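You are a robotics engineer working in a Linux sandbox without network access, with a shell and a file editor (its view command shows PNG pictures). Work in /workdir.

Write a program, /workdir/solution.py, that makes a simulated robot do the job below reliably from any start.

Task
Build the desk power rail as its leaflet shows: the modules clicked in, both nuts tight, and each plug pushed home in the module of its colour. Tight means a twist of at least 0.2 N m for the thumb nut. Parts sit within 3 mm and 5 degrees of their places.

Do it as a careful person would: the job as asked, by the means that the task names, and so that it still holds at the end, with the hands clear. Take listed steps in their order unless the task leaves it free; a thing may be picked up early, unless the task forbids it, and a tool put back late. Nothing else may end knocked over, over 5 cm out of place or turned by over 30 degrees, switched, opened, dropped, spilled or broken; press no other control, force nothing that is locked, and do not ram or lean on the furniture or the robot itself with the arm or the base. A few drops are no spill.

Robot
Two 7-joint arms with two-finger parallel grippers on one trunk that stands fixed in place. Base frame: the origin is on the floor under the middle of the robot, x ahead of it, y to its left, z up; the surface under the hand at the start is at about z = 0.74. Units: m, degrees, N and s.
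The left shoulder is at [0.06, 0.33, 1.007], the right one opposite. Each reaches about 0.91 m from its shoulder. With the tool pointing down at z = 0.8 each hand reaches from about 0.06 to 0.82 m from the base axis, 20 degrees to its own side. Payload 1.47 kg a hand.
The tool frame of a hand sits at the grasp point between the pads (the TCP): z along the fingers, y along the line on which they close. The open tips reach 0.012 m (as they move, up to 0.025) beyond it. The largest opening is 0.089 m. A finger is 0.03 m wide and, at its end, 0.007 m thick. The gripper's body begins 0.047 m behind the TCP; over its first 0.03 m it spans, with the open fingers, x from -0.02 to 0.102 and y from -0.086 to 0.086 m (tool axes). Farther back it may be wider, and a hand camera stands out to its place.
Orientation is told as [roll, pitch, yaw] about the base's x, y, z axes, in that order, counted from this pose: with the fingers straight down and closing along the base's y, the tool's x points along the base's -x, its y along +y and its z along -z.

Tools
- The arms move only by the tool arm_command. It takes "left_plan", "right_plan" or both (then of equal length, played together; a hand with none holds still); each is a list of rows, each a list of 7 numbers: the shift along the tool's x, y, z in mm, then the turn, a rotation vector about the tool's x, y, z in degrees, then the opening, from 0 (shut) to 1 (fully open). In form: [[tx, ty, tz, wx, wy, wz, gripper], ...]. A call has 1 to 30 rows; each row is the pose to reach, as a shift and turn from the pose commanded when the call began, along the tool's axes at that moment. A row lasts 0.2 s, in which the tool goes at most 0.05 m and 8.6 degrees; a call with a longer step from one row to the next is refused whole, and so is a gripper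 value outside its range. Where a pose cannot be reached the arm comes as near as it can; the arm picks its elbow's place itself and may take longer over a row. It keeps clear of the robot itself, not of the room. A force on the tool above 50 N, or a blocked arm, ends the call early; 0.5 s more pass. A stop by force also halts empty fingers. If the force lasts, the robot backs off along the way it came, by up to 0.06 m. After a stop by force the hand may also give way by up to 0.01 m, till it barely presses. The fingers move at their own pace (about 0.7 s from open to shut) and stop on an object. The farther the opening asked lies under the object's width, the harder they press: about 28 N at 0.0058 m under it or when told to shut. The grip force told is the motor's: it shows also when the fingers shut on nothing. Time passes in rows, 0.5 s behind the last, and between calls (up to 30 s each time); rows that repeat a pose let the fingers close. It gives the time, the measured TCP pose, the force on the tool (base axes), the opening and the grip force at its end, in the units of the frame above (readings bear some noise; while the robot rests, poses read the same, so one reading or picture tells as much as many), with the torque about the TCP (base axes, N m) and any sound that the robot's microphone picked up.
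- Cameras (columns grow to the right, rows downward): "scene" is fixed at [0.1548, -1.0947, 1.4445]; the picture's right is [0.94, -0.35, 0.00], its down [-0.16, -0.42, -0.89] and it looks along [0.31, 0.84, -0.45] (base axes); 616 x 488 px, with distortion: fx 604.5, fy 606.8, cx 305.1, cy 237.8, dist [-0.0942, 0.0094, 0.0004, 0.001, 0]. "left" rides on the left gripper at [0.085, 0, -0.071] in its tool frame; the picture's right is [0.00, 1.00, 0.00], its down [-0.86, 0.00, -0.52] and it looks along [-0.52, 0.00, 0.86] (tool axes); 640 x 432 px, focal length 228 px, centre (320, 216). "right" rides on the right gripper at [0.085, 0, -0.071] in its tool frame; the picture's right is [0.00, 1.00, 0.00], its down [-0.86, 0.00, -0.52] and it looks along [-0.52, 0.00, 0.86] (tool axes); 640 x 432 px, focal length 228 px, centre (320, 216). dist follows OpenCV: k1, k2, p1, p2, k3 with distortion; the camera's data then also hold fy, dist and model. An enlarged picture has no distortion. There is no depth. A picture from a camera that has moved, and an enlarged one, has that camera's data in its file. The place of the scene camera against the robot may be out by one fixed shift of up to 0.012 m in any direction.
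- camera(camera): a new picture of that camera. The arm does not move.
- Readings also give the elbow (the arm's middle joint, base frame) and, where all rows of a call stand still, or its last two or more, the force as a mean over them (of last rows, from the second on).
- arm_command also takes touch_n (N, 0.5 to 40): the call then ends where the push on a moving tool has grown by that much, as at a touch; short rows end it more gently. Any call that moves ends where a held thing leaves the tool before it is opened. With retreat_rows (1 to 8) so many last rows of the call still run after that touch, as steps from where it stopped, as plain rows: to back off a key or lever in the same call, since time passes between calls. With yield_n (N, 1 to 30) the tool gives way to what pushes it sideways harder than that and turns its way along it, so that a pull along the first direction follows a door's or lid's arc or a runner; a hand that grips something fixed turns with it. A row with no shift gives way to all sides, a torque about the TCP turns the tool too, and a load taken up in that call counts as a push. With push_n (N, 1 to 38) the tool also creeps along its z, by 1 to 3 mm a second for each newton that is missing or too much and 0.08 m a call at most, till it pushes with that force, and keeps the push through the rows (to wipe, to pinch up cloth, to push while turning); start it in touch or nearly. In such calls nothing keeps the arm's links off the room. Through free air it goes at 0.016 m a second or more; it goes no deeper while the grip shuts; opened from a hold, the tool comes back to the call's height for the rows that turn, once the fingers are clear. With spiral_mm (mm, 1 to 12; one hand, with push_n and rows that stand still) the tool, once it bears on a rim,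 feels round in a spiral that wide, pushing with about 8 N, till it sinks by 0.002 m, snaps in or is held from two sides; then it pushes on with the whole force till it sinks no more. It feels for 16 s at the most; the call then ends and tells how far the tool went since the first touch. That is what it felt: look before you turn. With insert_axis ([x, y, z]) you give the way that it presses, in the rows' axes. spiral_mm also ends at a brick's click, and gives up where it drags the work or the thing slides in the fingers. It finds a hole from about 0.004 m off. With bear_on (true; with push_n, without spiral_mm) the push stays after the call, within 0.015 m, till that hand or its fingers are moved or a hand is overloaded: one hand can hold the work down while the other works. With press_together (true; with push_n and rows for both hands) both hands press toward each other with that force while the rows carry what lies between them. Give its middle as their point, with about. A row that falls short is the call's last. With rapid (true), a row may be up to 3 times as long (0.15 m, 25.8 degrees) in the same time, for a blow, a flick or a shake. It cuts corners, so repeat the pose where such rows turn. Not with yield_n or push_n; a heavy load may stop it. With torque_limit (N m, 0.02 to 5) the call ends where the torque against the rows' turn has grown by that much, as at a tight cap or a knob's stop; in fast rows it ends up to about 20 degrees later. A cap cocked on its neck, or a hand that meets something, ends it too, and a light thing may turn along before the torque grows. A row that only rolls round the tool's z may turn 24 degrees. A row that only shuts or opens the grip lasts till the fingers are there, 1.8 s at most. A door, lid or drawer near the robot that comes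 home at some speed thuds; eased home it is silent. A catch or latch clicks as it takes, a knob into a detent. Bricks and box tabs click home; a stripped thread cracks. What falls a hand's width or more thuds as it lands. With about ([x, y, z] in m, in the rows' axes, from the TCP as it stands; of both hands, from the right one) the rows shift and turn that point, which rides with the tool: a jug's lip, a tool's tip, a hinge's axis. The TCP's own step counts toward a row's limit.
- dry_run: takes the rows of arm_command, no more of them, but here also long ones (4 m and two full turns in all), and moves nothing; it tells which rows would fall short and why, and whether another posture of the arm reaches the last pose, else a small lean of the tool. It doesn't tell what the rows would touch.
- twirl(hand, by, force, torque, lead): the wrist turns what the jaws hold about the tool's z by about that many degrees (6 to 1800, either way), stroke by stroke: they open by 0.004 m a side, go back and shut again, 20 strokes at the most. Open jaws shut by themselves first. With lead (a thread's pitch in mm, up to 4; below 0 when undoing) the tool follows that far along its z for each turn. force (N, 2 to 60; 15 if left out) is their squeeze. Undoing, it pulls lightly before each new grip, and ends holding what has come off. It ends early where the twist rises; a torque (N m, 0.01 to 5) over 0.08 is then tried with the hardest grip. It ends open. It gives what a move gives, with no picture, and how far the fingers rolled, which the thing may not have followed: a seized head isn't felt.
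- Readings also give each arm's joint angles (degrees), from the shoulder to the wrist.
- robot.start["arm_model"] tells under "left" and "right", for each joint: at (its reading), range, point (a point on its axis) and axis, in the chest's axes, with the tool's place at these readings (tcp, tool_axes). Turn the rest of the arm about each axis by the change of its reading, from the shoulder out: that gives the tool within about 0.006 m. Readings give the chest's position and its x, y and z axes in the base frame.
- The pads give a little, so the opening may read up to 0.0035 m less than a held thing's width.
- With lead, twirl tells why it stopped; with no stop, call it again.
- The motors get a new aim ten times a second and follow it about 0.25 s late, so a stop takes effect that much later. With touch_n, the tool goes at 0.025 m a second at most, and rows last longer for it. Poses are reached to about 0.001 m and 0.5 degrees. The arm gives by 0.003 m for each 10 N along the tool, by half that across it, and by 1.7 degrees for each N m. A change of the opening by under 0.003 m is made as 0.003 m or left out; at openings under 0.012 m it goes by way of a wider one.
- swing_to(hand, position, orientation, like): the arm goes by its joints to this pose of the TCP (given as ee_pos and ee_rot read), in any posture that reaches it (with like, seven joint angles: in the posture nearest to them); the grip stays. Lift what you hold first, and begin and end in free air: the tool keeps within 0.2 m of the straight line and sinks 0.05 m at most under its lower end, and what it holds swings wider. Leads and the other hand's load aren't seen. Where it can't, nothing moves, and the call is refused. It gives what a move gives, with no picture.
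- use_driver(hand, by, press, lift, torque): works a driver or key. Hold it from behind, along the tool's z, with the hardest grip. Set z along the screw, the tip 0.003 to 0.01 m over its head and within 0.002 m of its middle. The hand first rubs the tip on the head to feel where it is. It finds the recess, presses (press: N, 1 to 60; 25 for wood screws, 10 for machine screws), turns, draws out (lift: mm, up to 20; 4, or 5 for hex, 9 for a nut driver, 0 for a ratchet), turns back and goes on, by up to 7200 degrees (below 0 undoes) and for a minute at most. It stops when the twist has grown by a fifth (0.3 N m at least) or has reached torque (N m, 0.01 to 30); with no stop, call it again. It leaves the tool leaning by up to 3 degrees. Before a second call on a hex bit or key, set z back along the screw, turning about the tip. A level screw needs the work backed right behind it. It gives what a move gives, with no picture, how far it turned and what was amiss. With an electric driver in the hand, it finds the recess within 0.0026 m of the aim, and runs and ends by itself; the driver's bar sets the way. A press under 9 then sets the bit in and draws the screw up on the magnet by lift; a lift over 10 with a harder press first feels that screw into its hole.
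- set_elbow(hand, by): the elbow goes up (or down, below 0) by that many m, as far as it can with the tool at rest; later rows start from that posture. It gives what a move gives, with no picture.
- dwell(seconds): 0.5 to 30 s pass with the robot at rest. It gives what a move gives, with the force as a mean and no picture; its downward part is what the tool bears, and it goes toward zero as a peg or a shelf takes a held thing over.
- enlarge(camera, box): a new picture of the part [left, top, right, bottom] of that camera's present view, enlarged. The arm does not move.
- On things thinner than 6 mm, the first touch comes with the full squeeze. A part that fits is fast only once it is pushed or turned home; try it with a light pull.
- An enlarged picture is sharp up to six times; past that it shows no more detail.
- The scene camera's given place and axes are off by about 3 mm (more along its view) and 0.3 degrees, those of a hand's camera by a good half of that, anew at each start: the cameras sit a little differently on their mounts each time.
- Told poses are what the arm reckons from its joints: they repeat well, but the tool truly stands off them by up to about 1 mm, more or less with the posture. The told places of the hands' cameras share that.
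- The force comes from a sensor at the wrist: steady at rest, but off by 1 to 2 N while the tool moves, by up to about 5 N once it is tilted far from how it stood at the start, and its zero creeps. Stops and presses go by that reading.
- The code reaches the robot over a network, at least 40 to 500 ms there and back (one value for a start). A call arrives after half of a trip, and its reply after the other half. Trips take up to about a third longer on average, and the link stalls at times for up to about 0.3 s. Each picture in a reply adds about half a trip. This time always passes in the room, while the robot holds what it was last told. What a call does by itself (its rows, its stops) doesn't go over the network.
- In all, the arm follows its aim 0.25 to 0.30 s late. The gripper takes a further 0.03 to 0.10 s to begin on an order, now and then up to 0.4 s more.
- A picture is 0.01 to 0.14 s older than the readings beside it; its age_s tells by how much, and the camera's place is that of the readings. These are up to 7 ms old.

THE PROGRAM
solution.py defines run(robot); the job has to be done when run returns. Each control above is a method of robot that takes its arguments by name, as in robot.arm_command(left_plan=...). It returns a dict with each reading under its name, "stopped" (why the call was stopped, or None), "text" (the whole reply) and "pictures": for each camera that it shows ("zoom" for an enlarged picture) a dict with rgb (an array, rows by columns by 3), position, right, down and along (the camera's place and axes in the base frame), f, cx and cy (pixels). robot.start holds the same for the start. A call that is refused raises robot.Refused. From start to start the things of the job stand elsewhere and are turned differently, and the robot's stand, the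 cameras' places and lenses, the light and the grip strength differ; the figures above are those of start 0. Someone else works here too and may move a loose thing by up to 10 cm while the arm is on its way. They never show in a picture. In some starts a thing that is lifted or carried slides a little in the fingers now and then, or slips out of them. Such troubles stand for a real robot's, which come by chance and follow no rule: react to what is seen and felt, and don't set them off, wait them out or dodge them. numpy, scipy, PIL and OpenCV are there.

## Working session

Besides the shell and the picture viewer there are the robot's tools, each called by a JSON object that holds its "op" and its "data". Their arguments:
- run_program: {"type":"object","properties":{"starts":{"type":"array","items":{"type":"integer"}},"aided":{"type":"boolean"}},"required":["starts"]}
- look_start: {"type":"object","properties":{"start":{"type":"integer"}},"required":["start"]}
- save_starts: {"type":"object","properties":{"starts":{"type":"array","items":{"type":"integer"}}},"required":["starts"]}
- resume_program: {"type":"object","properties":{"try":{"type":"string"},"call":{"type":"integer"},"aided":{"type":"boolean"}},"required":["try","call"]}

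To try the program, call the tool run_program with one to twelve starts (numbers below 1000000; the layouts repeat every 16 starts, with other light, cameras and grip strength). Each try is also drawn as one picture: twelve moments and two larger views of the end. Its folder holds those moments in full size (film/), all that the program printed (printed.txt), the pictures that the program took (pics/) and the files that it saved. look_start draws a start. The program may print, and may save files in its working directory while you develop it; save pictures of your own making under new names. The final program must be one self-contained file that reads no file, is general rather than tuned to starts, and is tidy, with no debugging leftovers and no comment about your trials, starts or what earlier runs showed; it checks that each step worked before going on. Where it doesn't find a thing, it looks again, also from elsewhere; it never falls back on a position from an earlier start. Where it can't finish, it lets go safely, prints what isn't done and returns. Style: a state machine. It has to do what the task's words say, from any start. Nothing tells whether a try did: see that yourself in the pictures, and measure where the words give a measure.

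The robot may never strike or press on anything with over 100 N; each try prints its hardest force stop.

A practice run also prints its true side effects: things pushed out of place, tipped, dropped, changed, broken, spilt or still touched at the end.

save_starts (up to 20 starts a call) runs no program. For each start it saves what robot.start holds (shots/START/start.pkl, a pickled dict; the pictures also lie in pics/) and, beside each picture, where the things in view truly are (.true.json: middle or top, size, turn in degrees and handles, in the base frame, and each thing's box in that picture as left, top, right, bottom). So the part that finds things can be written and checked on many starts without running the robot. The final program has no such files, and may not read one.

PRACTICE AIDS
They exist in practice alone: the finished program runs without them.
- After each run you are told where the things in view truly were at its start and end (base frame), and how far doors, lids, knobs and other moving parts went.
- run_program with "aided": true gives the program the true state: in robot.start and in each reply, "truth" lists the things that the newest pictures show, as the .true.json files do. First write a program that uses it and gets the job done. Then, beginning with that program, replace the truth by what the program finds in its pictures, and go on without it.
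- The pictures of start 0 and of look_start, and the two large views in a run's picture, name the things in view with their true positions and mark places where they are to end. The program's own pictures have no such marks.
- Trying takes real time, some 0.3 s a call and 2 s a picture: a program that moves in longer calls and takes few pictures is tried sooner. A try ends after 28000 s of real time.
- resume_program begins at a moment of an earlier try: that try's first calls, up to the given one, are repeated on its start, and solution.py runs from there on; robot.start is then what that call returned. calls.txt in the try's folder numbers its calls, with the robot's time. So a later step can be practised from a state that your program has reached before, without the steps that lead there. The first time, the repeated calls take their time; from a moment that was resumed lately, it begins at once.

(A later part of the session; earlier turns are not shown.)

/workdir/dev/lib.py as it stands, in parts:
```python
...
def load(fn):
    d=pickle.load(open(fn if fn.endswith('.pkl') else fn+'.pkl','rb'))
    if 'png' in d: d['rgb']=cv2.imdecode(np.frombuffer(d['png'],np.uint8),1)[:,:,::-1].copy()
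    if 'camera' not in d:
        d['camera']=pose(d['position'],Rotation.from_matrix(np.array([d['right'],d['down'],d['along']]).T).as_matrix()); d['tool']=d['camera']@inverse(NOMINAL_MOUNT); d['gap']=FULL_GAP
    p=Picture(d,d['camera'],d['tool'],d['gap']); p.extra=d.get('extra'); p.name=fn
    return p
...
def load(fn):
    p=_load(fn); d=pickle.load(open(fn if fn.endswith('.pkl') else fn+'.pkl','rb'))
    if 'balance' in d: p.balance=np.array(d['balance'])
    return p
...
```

```bash
cd /workdir; cat src/g_sight.py src/h_bench.py
```

```text
# ------------------------------------------------------------ finding things

BOARD_TINT, GLARE = np.array([0.21, 0.29]), np.log(200)
WAYS = 8
FACES_UP = [np.eye(3), turn(X, 180), turn(Y, 90), turn(X, 90)]
LYING, STANDING = (20, 20, 0.7, 0.5, 0.5, 40), (2, 2, 0.5, 0.7, 0.7, 2)


def ramp(value, low, high):
    return np.clip((value - low) / (high - low), 0, 1)


def tones(rgb, balance):
    """Log brightness and the two log channel ratios."""
    log = np.log(np.asarray(rgb, np.float32) + 2)
    return log.mean(axis=-1), log[..., :2] - log[..., 1:] - balance


def likeness(colour, rgb, balance):
    """How well pixels agree with a colour; white, grey and black are all neutral, and a clipped red may be redder."""
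    tint = tones(rgb, balance)[1]
    strength = np.linalg.norm(tint, axis=-1)
    if colour not in COLOURS:
        return 1 - ramp(strength, *((0.07, 0.17) if colour == "white" else (0.12, 0.24)))
    off, line = np.inf, np.array(COLOURS[colour], np.float32)
    for guess in (tint, np.where(rgb[..., :1] > 248, tint * [1.45, 1], tint)):
        for start, run in zip(line, np.diff(line, axis=0)):
            along = np.clip((guess - start) @ run / (run @ run), 0, 1)
            off = np.minimum(off, np.linalg.norm(guess - start - along[..., None] * run, axis=-1))
    return 1 - ramp(off / (0.01 + 0.1 * strength), *((1, 2) if colour in WOOD_LIKE else (2.2, 4.4)))


def sample(picture, points):
    """The colours at those of the points that the picture shows."""
    pixels = np.round(picture.project(points)).astype(int)
    pixels = pixels[((pixels >= 0) & (pixels < picture.size)).all(axis=1)]
    return picture.field.level(0)[0][pixels[:, 1], pixels[:, 0]]


def covered(picture, things):
    """A mask of the pixels on these (shape, pose) pairs."""
    mask = np.zeros(picture.size[::-1], np.uint8)
    for shape, T in things:
        for solid in shape.solids:
            outline = np.clip(picture.project(apply(T, corners(solid))), -5000, 5000).astype(np.int32)
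            cv2.fillConvexPoly(mask, cv2.convexHull(outline), 255)
    return mask


class Plan:
    """A picture redrawn on a level grid round a centre; rows run along the base's x."""

    def __init__(self, picture, centre, half, cell, hidden=()):
        self.picture, self.centre, self.cell = picture, np.asarray(centre), cell
        self.half = np.round(np.broadcast_to(half, 2) / cell).astype(int)
        steps = np.meshgrid(*(np.arange(-n, n + 1) * cell for n in self.half), 0.0, indexing="ij")
        self.points = self.centre + np.stack(steps, axis=-1)[:, :, 0]
        self.pixels = picture.project(self.points).astype(np.float32)
        pixel = np.linalg.norm(picture.eye - self.centre) / picture.f
        smooth = cv2.GaussianBlur(picture.rgb.astype(np.float32), (0, 0), float(np.clip(0.45 * cell / pixel, 0.5, 4)))
        self.image = cv2.remap(smooth, self.pixels, None, cv2.INTER_LINEAR, borderMode=cv2.BORDER_REPLICATE)
        self.seen = self.clear_of([(picture.fingers, picture.tool), *hidden])

    def paint(self, colour):
        return likeness(colour, self.image, self.picture.balance)

    def contrast(self):
        """Log brightness against the wider surroundings."""
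        shade = np.clip(tones(self.image, 0)[0] * 40, 0, 255).astype(np.uint8)
        return (shade - cv2.medianBlur(shade, 51).astype(np.float32)) / 40

    def clear_of(self, things):
        free = cv2.remap(255 - covered(self.picture, things), self.pixels, None, cv2.INTER_NEAREST)
        return cv2.erode(free, np.ones((3, 3), np.uint8)) > 0

    def cells(self, points):
        eye = self.picture.eye
        flat = (points - eye)[:, :2] * ((self.centre[2] - eye[2]) / (points[:, 2:] - eye[2]))
        return (eye[:2] + flat - self.centre[:2]) / self.cell + self.half

    def edge_layers(self):
        """For each direction of an edge, how strongly one passes near each cell."""
        gx, gy = (cv2.Sobel(self.image, cv2.CV_32F, *order, scale=1 / 8) for order in ((0, 1), (1, 0)))
        xx, xy, yy = (gx * gx).sum(axis=2), (gx * gy).sum(axis=2), (gy * gy).sum(axis=2)
        slope, way = np.sqrt(np.hypot(xx - yy, 2 * xy)), np.arctan2(2 * xy, xx - yy)
        grain = np.median(slope[self.seen]) if self.seen.any() else 1.0
        clear = np.maximum(slope - 1.5 * grain, 0) * self.seen
        strength = clear / (clear + 2 + 2 * grain)
        layers = [strength * (0.5 - 0.5 * np.cos(way - 2 * np.pi * k / WAYS)) ** 5 for k in range(WAYS)]
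        layers = np.array([cv2.GaussianBlur(layer.astype(np.float32), (0, 0), 1.0) for layer in layers])
        return layers - 0.7 * layers.mean(axis=0)


def outline(points, flat, count):
    """Points evenly spaced round the convex hull of points whose flat image is given."""
    loop = points[cv2.convexHull(flat.astype(np.float32), returnPoints=False)[:, 0]]
    loop = np.vstack([loop, loop[:1]])
    way = np.append(0, np.cumsum(np.linalg.norm(np.diff(loop, axis=0), axis=1)))
    return np.column_stack([np.interp((np.arange(count) + 0.5) * way[-1] / count, way, values) for values in loop.T])


def match(shape, poses, plans, reach, colour=None):
    """Slide each pose level by up to `reach`; gives (score, pose) pairs, the best first."""
    cell = plans[0].cell
    n = np.round(np.broadcast_to(reach, 2) / cell).astype(int)
    windows = []
    for plan in plans:
        paint = plan.seen * (plan.paint(colour) if colour else 0)
        layers = np.concatenate([plan.edge_layers(), [cv2.blur(paint.astype(np.float32), (3, 3))]])
        windows.append(np.lib.stride_tricks.sliding_window_view(layers, 2 * n + 1, axis=(1, 2)))
    found, paints = [], np.repeat([0.4, -0.3], 16) / 16
    for T in poses:
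        total, back = 0, inverse(T)
        for plan, window in zip(plans, windows):
            lines = shape.sketch(apply(back, plan.picture.eye))
            at, ahead, hull = (plan.cells(apply(T, p)) for p in (lines[:, :3], lines[:, :3] + lines[:, 3:] * cell, shape.hull))
            run, rim = ahead - at, outline(hull, hull, 16)
            outward = 2.5 * unit(rim - rim.mean(axis=0))
            way = np.round(np.arctan2(run[:, 1], run[:, 0]) / np.pi * WAYS).astype(int) % WAYS
            weight = np.minimum(np.hypot(*run.T), 1)
            weight = np.concatenate([weight / weight.sum(), paints]).astype(np.float32)
            cells = np.round(np.vstack([at, rim - outward, rim + outward])).astype(int)
            i, j = np.clip(cells - n, 0, np.array(window.shape[1:3]) - 1).T
            total = total + np.tensordot(weight, window[np.append(way, [WAYS] * len(paints)), i, j], 1)
        best = np.unravel_index(np.argmax(total), total.shape)
        found.append((float(total[best]) / len(plans), shifted(T, [*((best - n) * cell), 0])))
    return sorted(found, key=first, reverse=True)


def spread(count):
    """Directions spread evenly over the sphere."""
    z, round_ = 1 - (2 * np.arange(count) + 1) / count, np.arange(count) * np.pi * (3 - 5 ** 0.5)
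    return np.column_stack([np.sqrt(1 - z * z) * np.cos(round_), np.sqrt(1 - z * z) * np.sin(round_), z])


def attitudes(part, flat):
    """Rotations in which a part may lie: on a face, or in any way at all."""
    if part.kind == "nut":
        return FACES_UP[:2] + [turn(Z, yaw) @ FACES_UP[2] for yaw in range(0, 360, 15)] if flat else \
            [align(Z, axis) for axis in spread(200)]
    if flat:
        return [turn(Z, yaw) @ R for k, R in enumerate(FACES_UP) for yaw in range(0, 180 if k < 2 else 360, 10)]
    return [align(Z, axis) @ turn(Z, spin) for axis in spread(220) if axis[2] > 0 for spin in range(0, 180, 14)]


def lookalikes(part, T):
    """The poses in which the part fills about the same space."""
    size = part.shape.bounds[1] - part.shape.bounds[0]
    turns = [np.eye(3), turn(X, 180)]
    if part.kind != "nut" and abs(size[0] - size[1]) < 3 * MM:
        turns += [R @ turn(Z, 90) for R in turns]
    pivot = part.shape.boxes[0].mean(axis=0) if part.kind == "plug" else part.shape.middle
    return [T @ pose(pivot - R @ pivot, R) for R in turns]


def distinct(found, part, count):
    """The best poses that differ from one another."""
    kept = []
    for _, T in found:
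        axes = [2] if part.kind == "nut" else [0, 1, 2]
        if not any(np.abs((T[:3, axes] * K[:3, axes]).sum(axis=0)).min() > 0.96
                   and np.linalg.norm(apply(T, part.shape.middle) - apply(K, part.shape.middle)) < 7 * MM for K in kept):
            kept.append(T)
            if len(kept) == count:
                break
    return kept


def painted(part, T, pictures, screens=no_screens):
    """How well the colour where the part should show agrees with its own (0 to 1)."""
    shape, shares, shades = part.shape, [], []
    core = max(shape.solids, key=lambda solid: np.prod(solid[1] - solid[0]))
    steps = np.vstack([scale * spread(40) for scale in (0.45, 0.8)])
    inner = apply(T, core.mean(axis=0) + steps * (core[1] - core[0]) / 2)
    around = apply(T, shape.middle) + np.vstack([ring(0, 0, 0, 2 * shape.radius / MM + d, 40)[:, :3] for d in (30, 50)])
    for picture in pictures:
        inside, outside = sample(picture, inner[unscreened(picture, inner, screens)]), sample(picture, around)
        if len(inside) > 20:
            shade, share = tones(inside, 0)[0], likeness(part.colour, inside, picture.balance)
            if part.shape is SWITCH:
                rocker = likeness("red", inside, picture.balance) * (share.mean() > 0.2)
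                shade, share = np.percentile(shade, 30), np.maximum(share, rocker)
            elif part.shape is NUT:
                share = np.maximum(share, shade > GLARE)
            shares.append(share.mean())
            if len(outside) > 8:
                shades.append(np.median(shade) - np.median(tones(outside, 0)[0]))
    shade = np.mean(shades) if shades else None
    bright = 1.0 if shade is None else {"white": ramp(shade, -0.15, 0.1), "black": 1 - ramp(shade, -0.35, -0.1),
                                        "grey": 1 - ramp(shade, 0.15, 0.35)}.get(part.colour, 1.0)
    return float(np.mean(shares) * bright) if shares else 0.0


def outlined(shape, T, pictures, screens):
    """The share of the shape's outline across which the colour changes."""
    changes = []
    for picture in pictures:
        points = apply(T, shape.hull)
        loop = outline(points, picture.project(points), 60)
        toward = unit(picture.eye - loop)
        across = unit(np.cross(np.roll(loop, 1, axis=0) - np.roll(loop, -1, axis=0), toward))
        sides = [loop + (side * 2.5 * across + 3 * toward) * MM for side in (-1, 1)]
        keep = unscreened(picture, sides[0], screens) & unscreened(picture, sides[1], screens)
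        a, b = (np.log(sample(picture, side[keep]) + 4) for side in sides)
        changes += list(ramp(np.linalg.norm(a - b, axis=1), 0.07, 0.2))
    return sum(changes) / (len(changes) + 2)


def lying_flat(shape, T, levels):
    """The nearest pose in which the shape lies on one of its faces on one of the levels."""
    R = T[:3, :3]
    ups = [R[:, 2], unit(Z - R[2, 2] * R[:, 2] + 1e-9)] if shape is NUT else R.T
    up = max(ups, key=lambda axis: abs(axis[2]))
    R, middle = align(up * np.sign(up[2]), Z) @ R, apply(T, shape.middle)
    return min((shape.resting(R, middle, level) for level in levels),
               key=lambda flat: abs(apply(flat, shape.middle)[2] - middle[2]))


def settle(part, T, pictures, levels, screens):
    """Fit a part freely and as lying flat, which wins unless it fits worse; gives (score, pose)."""
    shape = part.shape
    flat, flat_score = fit(shape, lying_flat(shape, T, levels), pictures, WIDE[2:] + FINE, LYING, screens)
    T, score = fit(shape, T, pictures, WIDE[2:] + FINE, screens=screens)
    score, T = max((flat_score, flat), (0.9 * score, T), key=first)
    score *= ramp(painted(part, T, pictures, screens), *((0.5, 0.92) if part.colour == "white" else (0.1, 0.7)))
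    score *= 0.3 + 0.7 * ramp(outlined(shape, T, pictures, screens), 0.55, 0.88)
    buried = Room([thing[:2] for thing in screens(pictures[0])]).distances(apply(T, shape.middle)).min() < 1 * MM
    return float(score * ramp(shape.lowest(T) - min(levels), -9 * MM, -4 * MM) * (not buried)), T


def likeliest(shape, found, pictures):
    """Of (score, pose) pairs the best, with a bonus for explaining more edges."""
    def merit(pair):
        return pair[0] * sum(len(shape.edges(apply(inverse(pair[1]), p.eye))) for p in pictures) ** 0.25
    return max(found, key=merit)


def recognise(part, pictures, place, levels, screens, reach=18 * MM, good=0.55):
    """Search round a place for the part, resting on one of the levels; gives (score, pose)."""
    shape = part.shape
    centre = [*place[:2], np.mean(levels) + 12 * MM]
    plans = [Plan(picture, centre, shape.radius + reach + 35 * MM, 1.3 * MM) for picture in pictures]

    def settled(T):
        return likeliest(shape, [settle(part, V, pictures, levels, screens) for V in lookalikes(part, T)], pictures)

    found = [] if part.pose is None else [settled(fit(shape, part.pose, pictures, WIDE, screens=screens)[0])]
    for flat in (True, False):
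        poses = [shape.resting(R, place, level) for R in attitudes(part, flat) for level in levels]
        rough = [fit(shape, T, pictures, WIDE, screens=screens)[::-1]
                 for T in distinct(match(shape, poses, plans, reach, part.colour), part, 5 if flat else 14)]
        found += map(settled, distinct(sorted(rough, key=first, reverse=True), part, 2 if flat else 3))
        if max(found, key=first)[0] > good:
            break
    return likeliest(shape, found, pictures)


def tidy(part, T):
    """Of the poses that look alike, the one that is most nearly upright."""
    if part.kind == "block" and T[2, 2] < 0:
        return lookalikes(part, T)[1]
    if part.kind == "nut" and abs(T[2, 2]) < 0.999:
        level = unit(np.cross(Z, T[:3, 2]))
        return pose(T[:3, 3], np.column_stack([level, np.cross(T[:3, 2], level), T[:3, 2]]))
    return T


def pose_under_hand(part, picture, screens):
    """Fit a part once more, in the view from which the fingers go down to it; gives (score, pose)."""
    long, steps = part.kind == "fascia", np.linspace(-3, 3, 5)
    axes, leeway = part.pose[:3, :3] if long else np.eye(3), (0.01 if long else 2, 2, 0.7, 0.7, 0.7, 2)
    found = []
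    for x, y in itertools.product([0] if long else steps, steps):
        T, score = fit(part.shape, shifted(part.pose, axes @ [x, y, 0] * MM), [picture], NEAR[2:], leeway, screens, axes)
        found.append((score * (1 - 0.01 * np.hypot(x, y)), T))
    return max(found, key=first)


def held_pose(part, hold, picture):
    """Fit a part between the fingers, where it may have slid down or turned; gives (score, pose).

    A part with round edges shows little of how it is turned, so it is trusted more to have stayed as it was.
    """
    shape, closing, down = part.shape, picture.tool[:3, 1], -way_out(picture.tool)
    axes, trust = np.column_stack([np.cross(closing, down), closing, down]), 3.0 if shape.rounding else 1.0
< truncated lines 289-339 >
...      solids = [(solid, T) for shape, T in things for solid in shape.solids]
        self.centres = np.array([apply(T, solid.mean(axis=0)) for solid, T in solids])
        self.axes = np.array([T[:3, :3] for _, T in solids])
        self.halves = np.array([(solid[1] - solid[0]) / 2 for solid, _ in solids])

    def local(self, points, which=slice(None)):
        return np.einsum("...ok,okj->...oj", points[..., None, :] - self.centres[which], self.axes[which])

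    def distances(self, points, which=slice(None)):
        return np.linalg.norm(np.maximum(np.abs(self.local(points, which)) - self.halves[which], 0), axis=-1)

    def clearance(self, boxes, poses, far=15 * MM):
        """For each pose, the least gap (up to `far`) between the room and boxes that ride with it."""
        poses = np.asarray(poses)
        R, halves = poses[:, :3, :3], (boxes[:, 1] - boxes[:, 0]) / 2
        centres, radii = boxes.mean(axis=1) @ R.transpose(0, 2, 1) + poses[:, None, :3, 3], np.linalg.norm(halves, axis=1)
        gaps = np.full(len(poses), far)
        for b, (half, radius) in enumerate(zip(halves, radii)):
            n, o = np.nonzero(self.distances(centres[:, b]) < radius + far)
            own = R[n].transpose(0, 2, 1) @ self.axes[o]
            ways = np.concatenate([own, np.broadcast_to(np.eye(3), own.shape),
                                   np.cross(own[:, :, None], np.eye(3)).reshape(-1, 9, 3)], axis=1)
            ways /= np.maximum(np.linalg.norm(ways, axis=2, keepdims=True), 1e-6)
            offset = np.einsum("nk,nkj->nj", centres[n, b] - self.centres[o], self.axes[o])
            gap = (np.abs(ways @ offset[..., None]) - np.abs(ways) @ self.halves[o][..., None])[..., 0] \
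                - np.abs(ways @ own.transpose(0, 2, 1)) @ half
            np.minimum.at(gaps, n, gap.max(axis=1))
        return gaps

    def heights(self, places):
        """The height of the topmost surface at each place."""
        start, way = self.local(places * [1, 1, 0]), self.axes[:, 2] + 1e-12
        a, b = (-self.halves - start) / way, (self.halves - start) / way
        bottom, top = np.minimum(a, b).max(axis=2), np.maximum(a, b).min(axis=2)
        return np.where(bottom < top, top, 0.0).max(axis=1)


class Bench:
    """The rail's pose and the parts, and what follows from them."""

    def __init__(self):
        self.rail, self.parts, self.decoys = None, leaflet_parts(), []

    def seat(self, part):
        return self.rail @ part.seat

    def host(self, plug):
        return next(part for part in self.parts if part.kind == "module" and part.colour == plug.colour)

    def known(self, *without):
        return [(part.shape, part.pose) for part in self.parts if part.pose is not None and part not in without]

    def fixtures(self):
        return [(shape, self.rail) for shape in (BOARD, HOLDER, CHANNEL, CLOTH, FURNITURE)] \
            + [(LEAFLET, self.rail @ LEAFLET_FOOT)]

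    def room(self, *without):
        return Room(self.fixtures() + self.known(*without))

    def screens(self, place, *without, rail=True, span=0.1):
        """Gives, for a picture, what may hide things round this place."""
        things = [(shape, T, 0.7 * MM) for shape, T in self.known(*without)]
        things += [(shape, self.rail, -1.5 * MM) for shape in (BOARD, HOLDER, CHANNEL)[:2 + rail]]
        things = [thing for thing in things if Room([thing[:2]]).distances(place).min() < span]
        return lambda picture: [*things, (picture.fingers, picture.tool, 1.5 * MM)]

    def levels(self, place, *without):
        """The heights of the surfaces on which something round this place may rest."""
        around = place + np.vstack([ring(0, 0, 0, d, n)[:, :3] for d, n in ((10, 5), (35, 12), (70, 16))])
        heights = self.room(*without).heights(around)
        heights = heights[(heights > self.rail[2, 3] - 0.025) & (heights < self.rail[2, 3] + 0.04)]
        values, counts = np.unique(np.round(heights / (0.5 * MM)) * 0.5 * MM, return_counts=True)
        return sorted(values[np.argsort(-counts)][:3]) or [self.rail[2, 3] + TABLE * MM]

    def within(self, limits, points, margin=0.0):
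        local = apply(inverse(self.rail), points)[..., :2]
        return ((local > limits[0, :2] - margin) & (local < limits[1, :2] + margin)).all(axis=-1)

    def sight_rail(self, place, pictures, loose=(), along=2.0, reach=0.09):
        """The rail's pose as these pictures show it round a place; gives (score, pose)."""
        back = inverse(self.rail)
        members = [(RAIL, np.eye(4))] + [(part.shape, part.seat) for part in self.parts if part.placed
                                         and Room([(part.shape, self.seat(part))]).distances(place).min() < reach]
        things = [(shape, T, 1.5 * MM) for shape, T in loose]

        def screens(picture):
            return [*things, (picture.fingers, picture.tool, 1.5 * MM)]

        def fitted(start, reaches):
            return fit(assembly, start, pictures, reaches, (along, 2, 1, 0.15, 0.15, 0.5), screens, self.rail[:3, :3])[::-1]

        assembly = Assembly(members, apply(back, place), reach)
        rail = fitted(self.rail, WIDE)[1]
        for axis in (1, 0) if along > 1 else (1,):
            places = np.tile(apply(back, rail[:3, 3]) * [1, 1, 0], (9, 1))
            places[:, axis] = np.linspace(-4, 4, 9) * MM
            rail = max((fitted(self.rail @ pose(start), FINE[:3]) for start in places), key=first)[1]
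        return fitted(rail, FINE)

    def white_balance(self, pictures):
        """A camera's colour cast, from the bare board."""
        grid = np.stack(np.meshgrid(np.arange(-370, 370, 8), np.arange(-64, 230, 8), 0), axis=-1).reshape(-1, 3) * MM
        grid = grid[(np.abs(grid[:, 0]) > 215 * MM) | (np.abs(grid[:, 1] - 42 * MM) > 85 * MM)]
        colours = np.vstack([sample(picture, apply(self.rail, grid)) for picture in pictures])
        return np.median(tones(colours, 0)[1], axis=0) - BOARD_TINT

    def plans(self, pictures):
        """The pictures redrawn over the whole bench, with the known parts left out."""
        centre = apply(self.rail, SEARCH_AREA.mean(axis=0) + 10 * MM * Z)
        half = np.abs(self.rail[:2, :2]) @ (SEARCH_AREA[1, :2] - SEARCH_AREA[0, :2]) / 2
        return [Plan(picture, centre, half, 2.5 * MM, self.known()) for picture in pictures]

    def spots(self, colour, plans, count=4):
        """(Strength, place) pairs where something of this colour shows that is not accounted for."""
        points = plans[0].points
        wood = self.within(BOARD.bounds, points, -10 * MM) & ~self.within(CHANNEL.bounds, points, 2 * MM)
        votes = views = 0
        for plan in plans:
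            paint = plan.paint(colour)
            if colour == "white":
                paint *= ramp(plan.contrast, 0.12, 0.28)
            elif colour == "black":
                paint = np.maximum(paint * ramp(-plan.contrast, 0.25, 0.5), 0.5 * plan.paint("red"))
            elif colour == "grey":
                paint *= wood * (1 - ramp(np.abs(plan.contrast + 0.1), 0.25, 0.45))
            votes, views = votes + paint * plan.seen, views + plan.seen
        share = (votes / np.maximum(views, 1) * self.within(SEARCH_AREA, points)).astype(np.float32)
        share = cv2.GaussianBlur(share, (0, 0), 5.5 if colour == "black" else 3.5)
        peaks = (share >= cv2.dilate(share, np.ones((13, 13), np.uint8))) & (share > 0.15)
        found = []
        for strength, place in sorted(zip(share[peaks], points[peaks]), key=first, reverse=True):
            weight = np.maximum(share * (np.linalg.norm(points - place, axis=2) < 25 * MM) - 0.5 * strength, 0)
            if all(np.linalg.norm(place - other) > 25 * MM for _, other in found):
                found.append((float(strength), np.tensordot(weight, points, 2) / weight.sum()))
        return [spot for spot in found[:count] if spot[0] > 0.4 * found[0][0]]

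    def outlines(self, part, pictures, place, levels, reach, hidden=()):
        """(Strength, place) pairs within reach of a place where the edges look like the part's."""
        plans = [Plan(p, [*place[:2], np.mean(levels) + 12 * MM], 0.17, 2 * MM, hidden) for p in self.showing(place, pictures)]
        poses = [part.shape.resting(R, place, level) for R in attitudes(part, True) for level in levels]
        found = match(part.shape, poses, plans, reach, part.colour)
        return [(0.4, apply(T, part.shape.middle)) for T in distinct(found, part, 3)]

    def strays(self, part, pictures):
        """Where a lost part may be that its colour does not give away: near where it was, or on the built rail."""
        place, spots = part.last_seen, []
        if part.colour not in COLOURS:
            spots += self.outlines(part, pictures, place, self.levels(place, part), 0.11, self.known())
        if self.parts[0].placed and self.within(CHANNEL.bounds, place, 0.07):
            top = apply(self.rail, [apply(inverse(self.rail), place)[0], 0, (FLOOR + MODULE_HEIGHT) * MM])
            spots += self.outlines(part, pictures, top, [top[2]], np.abs(self.rail[:2, :2]) @ [0.09, 0.025])
        return spots

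    def showing(self, place, pictures, count=2):
        """The pictures that show a place best."""
        def border(picture):
            pixel = picture.project(place)
            return min(*pixel, *(picture.size - pixel)) / picture.f * np.linalg.norm(picture.eye - place)
        ranked = sorted(pictures, key=border, reverse=True)
        return [p for p in ranked if border(p) > 22 * MM][:count] or ranked[:1]

    def examine(self, part, place, pictures, **options):
        return recognise(part, self.showing(place, pictures), place, self.levels(place, part),
                         self.screens(place, part), **options)

    def find_missing(self, pictures, least=0.2):
        """Share out the things that the pictures show among the parts that have no pose."""
        missing = [part for part in self.parts if part.pose is None and part.kind != "fascia"]
        plans, places, found = self.plans(pictures), [], {}
        for part in {part.looks: part for part in missing}.values():
            spots = self.spots(part.colour, plans)
            if part.last_seen is not None:
                spots += self.strays(part, pictures)
            for strength, place in spots:
                score, T = self.examine(part, place, pictures, good=0.45)
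                middle = apply(T, part.shape.middle)
                if score > least and Room(self.known() + [(CHANNEL, self.rail)]).distances(middle).min() > 2 * MM:
                    k = next((k for k, other in enumerate(places) if np.linalg.norm(other - middle) < 21 * MM), len(places))
                    places[k:k + 1] = places[k:k + 1] or [middle]
                    doubts = sum(looks == part.looks and np.linalg.norm(middle - other) < 20 * MM for looks, other in self.decoys)
                    entry = score * (0.3 + 0.7 * ramp(strength, 0.1, 0.85)) * 0.4 ** doubts, tidy(part, T)
                    found[part.looks, k] = max(entry, found.get((part.looks, k), entry), key=first)
        scores = np.array([[found.get((part.looks, k), [0])[0] for k in range(len(places))] for part in missing])
        for i, k in zip(*linear_sum_assignment(scores.reshape(len(missing), len(places)), maximize=True)):
            if scores[i, k]:
                missing[i].pose = found[missing[i].looks, k][1]

    def in_holder(self, plug, pictures):
        """The pose of a plug if it stands in its holder, else None."""
        T = self.rail @ pose(np.array([plug.stand, HOLDER_Y, HOLDER_TOP]) * MM)
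        views, screens = self.showing(T[:3, 3], pictures, 3), self.screens(T[:3, 3], plug)
        T, score = fit(plug.shape, T, views, WIDE, STANDING, screens)
        if score > 0.2 and painted(plug, T, views, screens) > 0.5:
            return T

    def still_there(self, part, pictures):
        """Whether the pictures show a part where it is believed to lie."""
        place = part.middle
        score, T = settle(part, part.pose, self.showing(place, pictures), self.levels(place, part), self.screens(place, part))
        return score > 0.22 and np.linalg.norm(apply(T, part.shape.middle) - place) < 6 * MM

    def follow_rail(self, place, pictures, loose, reach):
        """Sight the rail round a place and keep up with a board that has slid; gives the sighted pose."""
        score, rail = self.sight_rail(place, pictures, loose, reach=reach)
        if score < 0.2:
            return self.rail
        slide = 0.5 * (apply(rail @ inverse(self.rail), place) - place) * [1, 1, 0]
        self.rail = shifted(self.rail, slide)
        for part in self.parts:
            part.pose = shifted(part.pose, slide) if part.placed else part.pose
        return rail

    def offset_from_seat(self, part, pictures):
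        """The part's pose in the frame of its seat if it is in or just above it, else None."""
        seat, reach = self.seat(part), part.shape.radius + 0.06
        seat = self.follow_rail(seat[:3, 3], pictures, [(part.shape, seat)], reach) @ part.seat
        screens = self.screens(seat[:3, 3], part, span=reach)
        starts = [pose(height * MM * Z) for height in (0, 3, 6, 9)]
        if part.kind == "module":
            starts += [pose(np.array([-tilt / 3, 0, 1.3]) * MM, turn(Y, tilt)) for tilt in (-7, 7)]
        found = [fit(part.shape, seat @ start, pictures, NEAR, (2, 2, 3, 4, 4, 2), screens)[::-1] for start in starts]
        score, T = max(found, key=first)
        if score > 0.25 and (part.kind == "fascia" or painted(part, T, pictures, screens) > 0.4):
            return inverse(seat) @ T

    def find_fascia(self, pictures, near):
        """Search round a pose for the fascia; gives (score, pose)."""
        fascia = next(part for part in self.parts if part.kind == "fascia")
        screens, found = self.screens(near[:3, 3], fascia, span=0.3), []
        levels = {*self.levels(near[:3, 3], fascia), self.rail[2, 3]}
        poses = [pose([*near[:2, 3], level], turn(Z, heading(near) + yaw)) for yaw in np.arange(-45, 46, 1.5) for level in levels]
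        hidden = [] if self.within(CHANNEL.bounds, near[:3, 3]) else [(CHANNEL, self.rail)]
        for picture in self.showing(near[:3, 3], pictures):
            plan = Plan(picture, [*near[:2, 3], min(levels)], 0.36, 2 * MM, hidden)
            for _, T in match(FASCIA, poses, [plan], 0.12)[:3]:
                found.append(fit(FASCIA, T, pictures, WIDE + FINE, screens=screens)[::-1])
        return max(found, key=first)


def find_rail(picture):
    """Search a wide picture for the rail; gives (score, pose)."""
    plan = Plan(picture, RAIL_GUESS[:3, 3], (0.3, 0.5), 2 * MM)
    poses = [RAIL_GUESS @ pose(R=turn(Z, yaw)) for yaw in np.arange(-30, 31, 1.5)]
    rough = match(NESTED_RAIL, poses, [plan], (0.16, 0.27))[:3]
    return max((fit(NESTED_RAIL, T, [picture], WIDE, (20, 20, 3, 0.1, 0.1, 5))[::-1] for _, T in rough), key=first)
```

```bash
cd /workdir; grep -n -E "examine|survey|SURVEY" runs/015_start60/log.txt | head -80 | cut -c1-330; cat dev/t44.py; cat dev/show.py
```

```text
29:SURVEY   call 21 t46 real 37
47:  examine switch module 0.32 [437.4 307.3 764.3] tilt 26
48:  examine switch module 0.00 [688.2 378.8 761.7] tilt 171
49:  examine switch module 0.26 [ 477.7 -397.2  751.6] tilt 176
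50:  examine switch module 0.07 [767.8 564.2 765.7] tilt 161
51:  examine second white socket module 0.18 [ 479.6 -407.2  763.8] tilt 91
52:  examine second white socket module 0.14 [722.5 464.8 755.8] tilt 163
53:  examine second white socket module 0.43 [534.1 -31.3 785.3] tilt 112
54:  examine red socket module 0.51 [685.4 382.4 771.4] tilt 0
55:  examine red socket module 0.13 [440.2 308.6 765.1] tilt 150
56:  examine blank module 0.66 [ 474.5 -408.4  753.5] tilt 180
57:  examine blank module 0.17 [712.7 463.  758.2] tilt 107
58:  examine blank module 0.44 [534.1 -21.7 775.3] tilt 178
59:  examine usb module 0.66 [ 767.3 -320.4  768.5] tilt 90
60:  examine phone module 0.58 [ 639.2 -371.5  768.5] tilt 90
61:  examine phone module 0.05 [ 755.6 -375.8  787.6] tilt 51
62:  examine network module 0.61 [ 475.6 -244.5  768.5] tilt 90
63:  examine audio module 0.55 [ 652.4 -245.3  768.5] tilt 90
64:  examine video module 0.53 [ 562.7 -345.   768.6] tilt 90
65:  examine second end block 0.68 [ 727.  -116.   768.4] tilt 0
66:  examine second end block 0.54 [750.3   6.1 768.4] tilt 0
67:  examine second thumb nut 0.21 [ 629.6 -380.7  771.1] tilt 76
68:  examine second thumb nut 0.05 [484.1 400.3 768.3] tilt 76
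69:  examine second thumb nut 0.66 [ 589.5 -250.7  764.5] tilt 5
70:  examine second thumb nut 0.50 [ 768.9 -385.4  751.7] tilt 64
71:  survey [('switch mod', [437, 307, 764]), ('first whit', [534, -31, 785]), ('second whi', None), ('red socket', [685, 382, 771]), ('blank modu', [475, -408, 754]), ('usb module', [767, -320, 768]), ('phone modu', [639, -371, 769]), ('network mo', [476, -244, 768]), ('audio modu', [652, -245, 768]), ('video modu', [563, -345,
79:  examine switch module 0.50 [436.8 307.1 765.5] tilt 25
97:  examine switch module 0.05 [430.9 320.1 776.1] tilt 168
101:SURVEY switch module  call 52 t151 real 233
122:  examine switch module 0.57 [407.7 371.2 752.8] tilt 0
123:  examine switch module 0.15 [762.9 551.1 775.7] tilt 144
124:  examine switch module 0.17 [ 778.4 -267.8  783.8] tilt 62
125:  examine switch module 0.09 [ 782.3 -147.   777.2] tilt 61
126:  examine switch module 0.00 [540.2 273.6 767.1] tilt 175
127:  examine switch module 0.00 [538.9 272.7 773. ] tilt 168
128:  examine switch module 0.00 [533.9 193.2 766.8] tilt 175
129:  examine second white socket module 0.15 [718.1 465.3 759.5] tilt 88
130:  examine second white socket module 0.12 [447.  469.3 770.1] tilt 113
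131:  examine second white socket module 0.30 [535.5  18.  782.3] tilt 108
132:  examine second white socket module 0.15 [708.8 477.9 777.1] tilt 104
133:  survey [('switch mod', [408, 371, 753]), ('first whit', [534, -31, 785]), ('second whi', [536, 18, 782]), ('red socket', [685, 382, 771]), ('blank modu', [475, -408, 754]), ('usb module', [767, -320, 768]), ('phone modu', [639, -371, 769]), ('network mo', [476, -244, 768]), ('audio modu', [652, -245, 768]), ('video modu', 
141:  examine switch module 0.58 [407.4 371.8 755.1] tilt 0
190:  examine first white socket module 0.44 [529.3   2.1 780. ] tilt 175
191:  examine second white socket module 0.68 [530.2 -34.2 776.8] tilt 180
216:  examine first white socket module 0.49 [531.7   5.1 771.5] tilt 180
217:  examine second white socket module 0.60 [529.5 -34.4 775.8] tilt 173
239:  examine first white socket module 0.43 [530.2   1.8 776.2] tilt 180
240:  examine second white socket module 0.56 [530.3 -34.2 776.5] tilt 180
262:  examine first white socket module 0.39 [531.2  17.2 778.3] tilt 180
263:  examine second white socket module 0.52 [533.  -32.2 782.2] tilt 169
285:  examine first white socket module 0.56 [532.9   7.7 771.5] tilt 180
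286:  examine second white socket module 0.82 [532.9 -32.4 771.5] tilt 180
311:  examine first white socket module 0.49 [532.3  18.  779.4] tilt 177
312:  examine second white socket module 0.48 [532.3 -34.3 772.3] tilt 180
334:  examine first white socket module 0.47 [526.8  12.6 776.7] tilt 180
335:  examine second white socket module 0.48 [530.3 -31.5 775.7] tilt 177
357:  examine first white socket module 0.50 [533.2   7.8 776.3] tilt 180
358:  examine second white socket module 0.67 [533.3 -32.  776.1] tilt 180
380:  examine first white socket module 0.39 [530.6  12.2 822.3] tilt 101
381:  examine second white socket module 0.28 [529.7 -34.1 777.2] tilt 0
403:  examine first white socket module 0.42 [534.7  13.6 779.1] tilt 180
404:  examine second white socket module 0.44 [533.4 -26.6 779.4] tilt 180
# re-run the search of SURVEY states: t44.py RUN CALL...
exec(open('/workdir/dev/lib.py').read())
d=glob.glob('/workdir/runs/%s*/'%sys.argv[1])[0]
ex=Bench.examine
def tr(self,part,place,pics,**k):
    r=ex(self,part,place,pics,**k); print('   examine',part.name,(place/MM).round(),'%.2f'%r[0],(apply(r[1],part.shape.middle)/MM).round(),'tilt %.0f'%angle(r[1][:3,2],Z),'levels',np.round(np.array(self.levels(place,part))/MM-758)); return r
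Bench.examine=tr
for st,name,a,e in states(d):
    if st!='SURVEY' or str(a) not in sys.argv[2:]: continue
    s,b=snap(d+'s%04d_SURVEY.pkl'%a); pics=[load(f) for f in pics_after(d,a,e)]
    miss=[p for p in b.parts if p.pose is None]; t0=time.time(); b.find_missing(pics)
    for p in miss:
        t=dict(centre=0,tilt=0)
        print(a,p.name,'found',None if p.pose is None else (p.middle/MM).round(),'true',t['centre'],t['tilt'],'%.1fs'%(time.time()-t0))
        if p.pose is not None:
            close=[load(f) for f in sorted(glob.glob(d+'p*.pkl')) if int(f[-8:-4])<=int(sys.argv[2])][-2:]
            sc,T=b.examine(p,p.middle,close); sheet('show',[overlay(q,[(p.shape,T)],screens=b.screens(p.middle,p)) for q in close],2)
exec(open('/workdir/dev/lib.py').read())
d=glob.glob('/workdir/runs/%s*/'%sys.argv[1])[0]
ns=[int(a) for a in sys.argv[2:] if a.isdigit()]
names=[a for a in sys.argv[2:] if not a.isdigit()]
fs=sorted(glob.glob(d+'p*.pkl'))
pics=[]
for n in ns:
    f=min(fs,key=lambda f:abs(int(f[-8:-4])-n)); p=load(f); pics.append(p)
    for t in p.extra or []:
        if any(a in t['name'] for a in names): print(f[-9:-4],t)
sheet('show',[p.rgb for p in pics],cols=min(len(pics),2 if len(pics)<=4 else 3),scale=1.0 if len(pics)<=4 else 0.7,labels=[p.name[-9:-4] for p in pics])
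```

```bash
cd /workdir; cat dev/lib.py; sed -n 29,47p runs/015_start60/log.txt | cut -c1-120; python3 dev/show.py 015_start60 24 26 33 35 37 39; python3 - <<'E'
import pickle,glob
for d in sorted(glob.glob('/workdir/runs/01[45]*/')):
    f=sorted(glob.glob(d+'s*_CHOOSE.pkl'))
    if f:
        s=pickle.load(open(f[0],'rb')); print(d[-13:],[a['balance'].round(2) for a in s['arms']])
E
```

```text
import pickle,time,glob,sys,os
for f in sorted(glob.glob('/workdir/src/[a-i]_*.py')): exec(compile(open(f).read(),f,'exec'))
np.set_printoptions(precision=4,suppress=True,linewidth=200)
def load(fn):
    d=pickle.load(open(fn if fn.endswith('.pkl') else fn+'.pkl','rb'))
    if 'png' in d: d['rgb']=cv2.imdecode(np.frombuffer(d['png'],np.uint8),1)[:,:,::-1].copy()
    if 'camera' not in d:
        d['camera']=pose(d['position'],Rotation.from_matrix(np.array([d['right'],d['down'],d['along']]).T).as_matrix()); d['tool']=d['camera']@inverse(NOMINAL_MOUNT); d['gap']=FULL_GAP
    p=Picture(d,d['camera'],d['tool'],d['gap']); p.extra=d.get('extra'); p.name=fn
    return p
def sheet(out,ims,cols=3,scale=1.0,gain=1.0,labels=None):
    o=[]
    for i,im in enumerate(ims):
        im=np.clip(im[:,:,::-1]*gain,0,255).astype('uint8')
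        if scale!=1: im=cv2.resize(im,None,fx=scale,fy=scale,interpolation=cv2.INTER_AREA if scale<1 else cv2.INTER_CUBIC)
        im=np.ascontiguousarray(im)
        if labels: cv2.putText(im,str(labels[i]),(4,14),0,0.45,(0,255,255),1)
        o.append(im)
    H=max(i.shape[0] for i in o);W=max(i.shape[1] for i in o)
    o=[cv2.copyMakeBorder(i,0,H-i.shape[0],0,W-i.shape[1],0) for i in o]
    while len(o)%cols: o.append(np.zeros_like(o[0]))
    cv2.imwrite('/workdir/view/'+out+'.png',np.vstack([np.hstack(o[i:i+cols]) for i in range(0,len(o),cols)]))
def overlay(pic,items,up=1,gain=1.0,screens=no_screens):
    im=np.clip(pic.rgb*gain,0,255).astype('uint8')
    if up!=1: im=cv2.resize(im,None,fx=up,fy=up,interpolation=cv2.INTER_CUBIC)
    for shape,T in items:
        l=visible_edges(shape,T,pic,screens)
        if not len(l): continue
        m,s,w,ln=measure(l,T,pic,0.6*MM)
        for uv,mm,ss in zip(pic.project(apply(T,l[:,:3])),m,s):
            ok=ss*np.exp(-(mm/0.36/MM)**2)
            cv2.circle(im,tuple(np.round(((uv+0.5)*up-0.5)*16).astype(int)),20,(0,255,255) if ok>0.3 else (255,0,255),-1,cv2.LINE_AA,4)
    return im
def all_lines(shape,eye):
    h=shape.hides; shape.hides=lambda e,p,g=0: np.zeros(len(p),bool)
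    l=shape.edges(eye); shape.hides=h
    return l
def bundle(make,par,free,inst,reaches=(1.2,0.8,0.6,0.5,0.5,0.4,0.4),screens=no_screens,verbose=True,psig=3.0):
    """inst: list of dict(pics,T,leeway,prior)"""
    par=dict(par); par0=dict(par)
    for reach in np.array(reaches)*MM:
        sh=make(**par); pert=[make(**{**par,k:par[k]+1e-4}) for k in free]
        H=np.eye(len(free))/psig**2; g=np.array([par0[k]-par[k] for k in free])/psig**2; back=[]; sc=[]
        for I in inst:
            T=I['T']; Js=[];Ms=[];Ws=[];F=[]
            for p in I['pics']:
                eye=apply(inverse(T),p.eye); L=all_lines(sh,eye)
                P=apply(T,L[:,:3]); uv=p.project(P)
                keep=~sh.hides(eye,L[:,:3])&((uv>4)&(uv<p.size-5)).all(1)
                for s,S,m in screens(p): keep&=~s.hides(apply(inverse(S),p.eye),apply(inverse(S),P),m)
                if keep.sum()<3: continue
                miss,st,ways,ln=measure(L[keep],T,p,reach)
                D=[]
                for q in pert:
                    L2=all_lines(q,eye)
                    D.append((((L2[keep,:3]-L[keep,:3])@T[:3,:3].T)*ways).sum(1)/1e-4 if len(L2)==len(L) else np.zeros(keep.sum()))
                lev=(L[keep,:3]-sh.middle)@T[:3,:3].T
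                Js.append(np.column_stack([ways,np.cross(lev,ways)]+D)); Ms.append(miss); Ws.append(ln*st/(1+(miss/(0.5*reach))**2)**2/(1.5*reach)**2)
                F.append((st*np.exp(-(miss/0.36/MM)**2)@ln/ln.sum()))
            J=np.vstack(Js);M=np.concatenate(Ms);W=np.concatenate(Ws); I['score']=np.mean(F)
            A=(J.T*W)@J; b=(J.T*W)@M
            lw=np.array(I.get('leeway',[20]*3+[40]*3))*np.repeat([MM,np.pi/180],3); S=I.get('prior',T)
            drift=np.concatenate([apply(S,sh.middle)-apply(T,sh.middle),np.radians(rotvec(S[:3,:3]@T[:3,:3].T))])
            A[:6,:6]+=np.diag(1/lw**2); b[:6]+=drift/lw**2
            Ai=np.linalg.inv(A[:6,:6]); H+=A[6:,6:]-A[6:,:6]@Ai@A[:6,6:]; g+=b[6:]-A[6:,:6]@Ai@b[:6]; back.append((Ai,A[:6,6:],b[:6]))
        d=np.linalg.solve(H,g)
        for k,x in zip(free,d): par[k]+=x
        for I,(Ai,B,b) in zip(inst,back):
            step=Ai@(b-B@d); T=I['T']; R=Rotation.from_rotvec(step[3:]).as_matrix()@T[:3,:3]
            I['T']=pose(apply(T,sh.middle)+step[:3]-R@sh.middle,R)
    if verbose: print({k:(round(float(par[k]),2),round(float(s),2)) for k,s in zip(free,np.sqrt(np.diag(np.linalg.inv(H))))},'score %.2f'%np.mean([I['score'] for I in inst]))
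    return par
RUNS=sorted(glob.glob('/workdir/runs/00[67]_*/'))
def finger_marks(px=15,pz=11,bx=16.3,bt=6.4,cz=10.6,py=0,g=44.4):
    m=[]
    for s in (-1,1):
        P=lambda x,y,z: np.array([x,s*(g+y),z])*MM
        m+=[stroke(P(bx,bt,-2),P(bx,bt,8),0.5*MM),stroke(P(15.3,2.8,cz),P(15.3,5.4,cz),0.15*MM),
            stroke(P(-11,py,pz),P(11,py,pz),1.0*MM),stroke(P(-px,py,-8),P(-px,py,7),0.8*MM)]
    return Shape([box(1,1,(-60,-59))],marks=m,bare=True)
_mounts={}
def mount_of(d,h):
    if (d,h) not in _mounts:
        pics=[load(d+f'fing_{h}_{k}') for k in 'ab']
        for p in pics: p.camera=NOMINAL_MOUNT
        T,s=max((fit(finger_marks(),pose(NOMINAL_MOUNT[:3,2]*k*MM),pics,WIDE+FINE,leeway=[5,5,5,.15,.15,.15]) for k in (-3,0,3)),key=lambda x:x[1])
        _mounts[d,h]=(inverse(T)@NOMINAL_MOUNT,T,s,pics)
    return _mounts[d,h]
def cload(f):
    p=load(f); h='left' if 'left' in os.path.basename(f) else 'right'
    p.camera=p.tool@mount_of(os.path.dirname(f)+'/',h)[0]; p.hand=h
    return p
def truth_of(d):
    return pickle.load(open(d+'truth.pkl','rb'))
def rail_truth(d):
    c=[t for t in truth_of(d) if t['name']=='red charger'][0]['centre']
    return pose([c[0]-0.18,c[1]-0.3,0.758],turn(Z,-90))
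def ortho(p,T,xr,yr,z,res=0.25,grid=10):
    xs=np.arange(xr[0],xr[1],res); ys=np.arange(yr[1],yr[0],-res)
    G=np.stack(list(np.meshgrid(xs,ys))+[np.full((len(ys),len(xs)),z)],-1)*MM
    im=cv2.remap(p.rgb,p.project(apply(T,G)).astype(np.float32),None,cv2.INTER_CUBIC)
    if grid:
        for x in range(int(np.ceil(xr[0]/grid))*grid,int(xr[1]),grid):
            u=int(round((x-xr[0])/res)); cv2.line(im,(u,0),(u,8),(0,255,255)); cv2.putText(im,str(x),(u-10,20),0,0.35,(0,255,255))
        for y in range(int(np.ceil(yr[0]/grid))*grid,int(yr[1]),grid):
            v=int(round((yr[1]-y)/res)); cv2.line(im,(0,v),(8,v),(0,255,255)); cv2.putText(im,str(y),(10,v+4),0,0.35,(0,255,255))
    return im
def tri(obs):
    A=np.zeros((3,3));b=np.zeros(3)
    for p,uv in obs:
        r=unit(p.rays(np.array(uv,float))); P=np.eye(3)-np.outer(r,r); A+=P; b+=P@p.eye
    x=np.linalg.solve(A,b)
    return x,[np.round(p.project(x)-uv,1) for p,uv in obs]
def board_points():
    g=lambda xr,yr: [[x,y,0] for x in np.arange(*xr,8) for y in np.arange(*yr,8)]
    return np.array(g((-380,380),(-70,-42))+g((-380,380),(42,64))+g((-100,380),(130,235))+g((-380,-215),(-42,140))+g((215,380),(-42,140)))*MM
_bal={}
def bload(f):
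    p=cload(f); d=os.path.dirname(f)+'/'
    if (d,p.hand) not in _bal:
        c=np.vstack([sample(cload(g),apply(rail_truth(d),board_points())) for g in glob.glob(d+f'survey_{p.hand}*')])
        _bal[d,p.hand]=np.median(tones(c,0)[1],0)-BOARD_TINT
    p.balance=_bal[d,p.hand]
    return p
def part_named(n):
    return [p for p in leaflet_parts() if p.name.endswith(n)][0]
def levels_at(T,place):
    l=apply(inverse(T),place)[:2]; out=np.max(np.maximum(BOARD.bounds[0,:2]-l,l-BOARD.bounds[1,:2]))
    return [0.758+z*MM for z,ok in ((TABLE,out>-0.035),(0,out<0.02)) if ok]
_load=load
def load(fn):
    p=_load(fn); d=pickle.load(open(fn if fn.endswith('.pkl') else fn+'.pkl','rb'))
    if 'balance' in d: p.balance=np.array(d['balance'])
    return p
def snap(f):
    s=pickle.load(open(f,'rb')); b=Bench(); b.rail=s['rail']
    for p,d in zip(b.parts,s['parts']): vars(p).update(d)
    return s,b
def pics_after(d,call,upto):
    return [f for f in sorted(glob.glob(d+'p*.pkl')) if call<int(f[-8:-4])<=upto]
def states(d):
    out=[]
    for l in open(d+'log.txt'):
        import re
        m=re.match(r'([A-Z_]+) (.*?)\s+call (\d+)',l)
        if m: out.append((m[1],m[2],int(m[3])))
    return [(a,b,c,(out[i+1][2] if i+1<len(out) else 99999)) for i,(a,b,c) in enumerate(out)]
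def true_near(p,part,place):
    key=part.name.replace('first ','').replace('second ','')
    c=[t for t in p.extra or [] if key in t['name']]
    return min(c,key=lambda t:np.linalg.norm(t['centre']-place)) if c else None
def true_rail(p,b):
    """rail origin from the truth of seated modules and plugs in the holder"""
    est=[]
    for q in b.parts:
        if q.kind=='module' and q.placed: off=q.seat[:3,3]
        elif q.kind=='plug' and not q.placed: off=np.array([q.stand,HOLDER_Y,0])*MM
        else: continue
        off=turn(Z,-90)@off; t=true_near(p,q,b.rail[:3,3]+off)
        if t is not None and np.linalg.norm((t['centre']-off-b.rail[:3,3])[:2])<0.006 and t['tilt']<4: est.append((t['centre']-off)[:2])
    return pose([*np.mean(est,0),0.758],turn(Z,-90)) if est else None
SURVEY   call 21 t46 real 37
    #22 t51 l arm17  [ 588.9   23.  1011.7] [-0.2, 15.0, -90.3] F [-0.1, 0.2, -0.5] gap 88.7 J [24, 41, 22, 53, -25, 98,
    #23 picture
    #24 t55 l arm9  [ 589.5  163.2 1011.3] [0.0, 15.1, -90.0] F [-0.1, -0.1, -0.4] gap 88.7 J [5, 22, 23, 83, -22, 85, 1
    #25 picture
    #26 t58 l arm9  [ 590.   302.9 1011.3] [-0.1, 15.1, -90.0] F [0.2, -0.2, -0.3] gap 88.7 J [-6, 13, 18, 95, -19, 77, 
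    #27 picture
    #28 t62 l arm9  [ 590.2  433.  1011.1] [-0.1, 15.1, -90.0] F [-0.1, 0.1, -0.1] gap 88.7 J [-15, 11, 11, 98, -18, 72,
    #29 picture
    #30 t67 l arm17  [359.6 420.5 998.8] [0.1, 0.1, 179.8] F [0.1, -0.6, -0.5] gap 88.7 J [-14, -32, -2, 141, -1, 71, -1
    #31 t72 r arm18  [ 555.6  -11.8 1010.9] [0.0, 15.2, 89.8] F [-0.1, -0.2, -0.1] gap 88.7 J [12, 40, 46, 62, -37, 100,
    #32 picture
    #33 t75 r arm9  [ 591.3 -133.6 1012.6] [0.0, 15.2, 89.8] F [-0.2, -0.2, 0.0] gap 88.7 J [-7, 31, 48, 77, -34, 92, 13
    #34 picture
    #35 t79 r arm9  [ 591.  -273.  1012.5] [0.0, 15.2, 89.9] F [-0.3, 0.2, 0.1] gap 88.7 J [-28, 19, 49, 92, -29, 82, 11
    #36 picture
    #37 t82 r arm9  [ 591.6 -403.3 1012.6] [0.0, 15.2, 89.8] F [-0.1, -0.2, 0.0] gap 88.7 J [-42, 15, 46, 97, -27, 76, 1
    #38 picture
  examine switch module 0.32 [437.4 307.3 764.3] tilt 26
/014_start35/ [array([0.02, 0.02]), array([0.02, 0.04])]
/014_start36/ [array([-0.02,  0.07]), array([-0.03,  0.08])]
/014_start38/ [array([0.  , 0.07]), array([0.04, 0.12])]
/014_start39/ [array([-0.01,  0.08]), array([-0.02,  0.07])]
/014_start40/ [array([0.03, 0.07]), array([0.04, 0.11])]
/014_start41/ [array([-0.01,  0.07]), array([-0.04,  0.04])]
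/014_start42/ [array([0.06, 0.12]), array([-0.  ,  0.13])]
/014_start43/ [array([0.03, 0.09]), array([0.06, 0.12])]
/014_start44/ [array([-0.01,  0.  ]), array([-0.03,  0.  ])]
/014_start45/ [array([0.04, 0.1 ]), array([0.02, 0.1 ])]
/014_start46/ [array([0.03, 0.05]), array([-0.01,  0.02])]
/014_start47/ [array([0.06, 0.14]), array([0.01, 0.12])]
/015_start55/ [array([0. , 0.1]), array([-0.02,  0.1 ])]
/015_start56/ [array([0.09, 0.15]), array([0.02, 0.15])]
/015_start58/ [array([0.03, 0.09]), array([-0.01,  0.09])]
/015_start59/ [array([-0.02,  0.06]), array([0.05, 0.09])]
/015_start60/ [array([0.27, 0.21]), array([0.01, 0.06])]
/015_start62/ [array([0.02, 0.07]), array([-0.03,  0.07])]
/015_start63/ [array([0.  , 0.11]), array([0.03, 0.14])]
```

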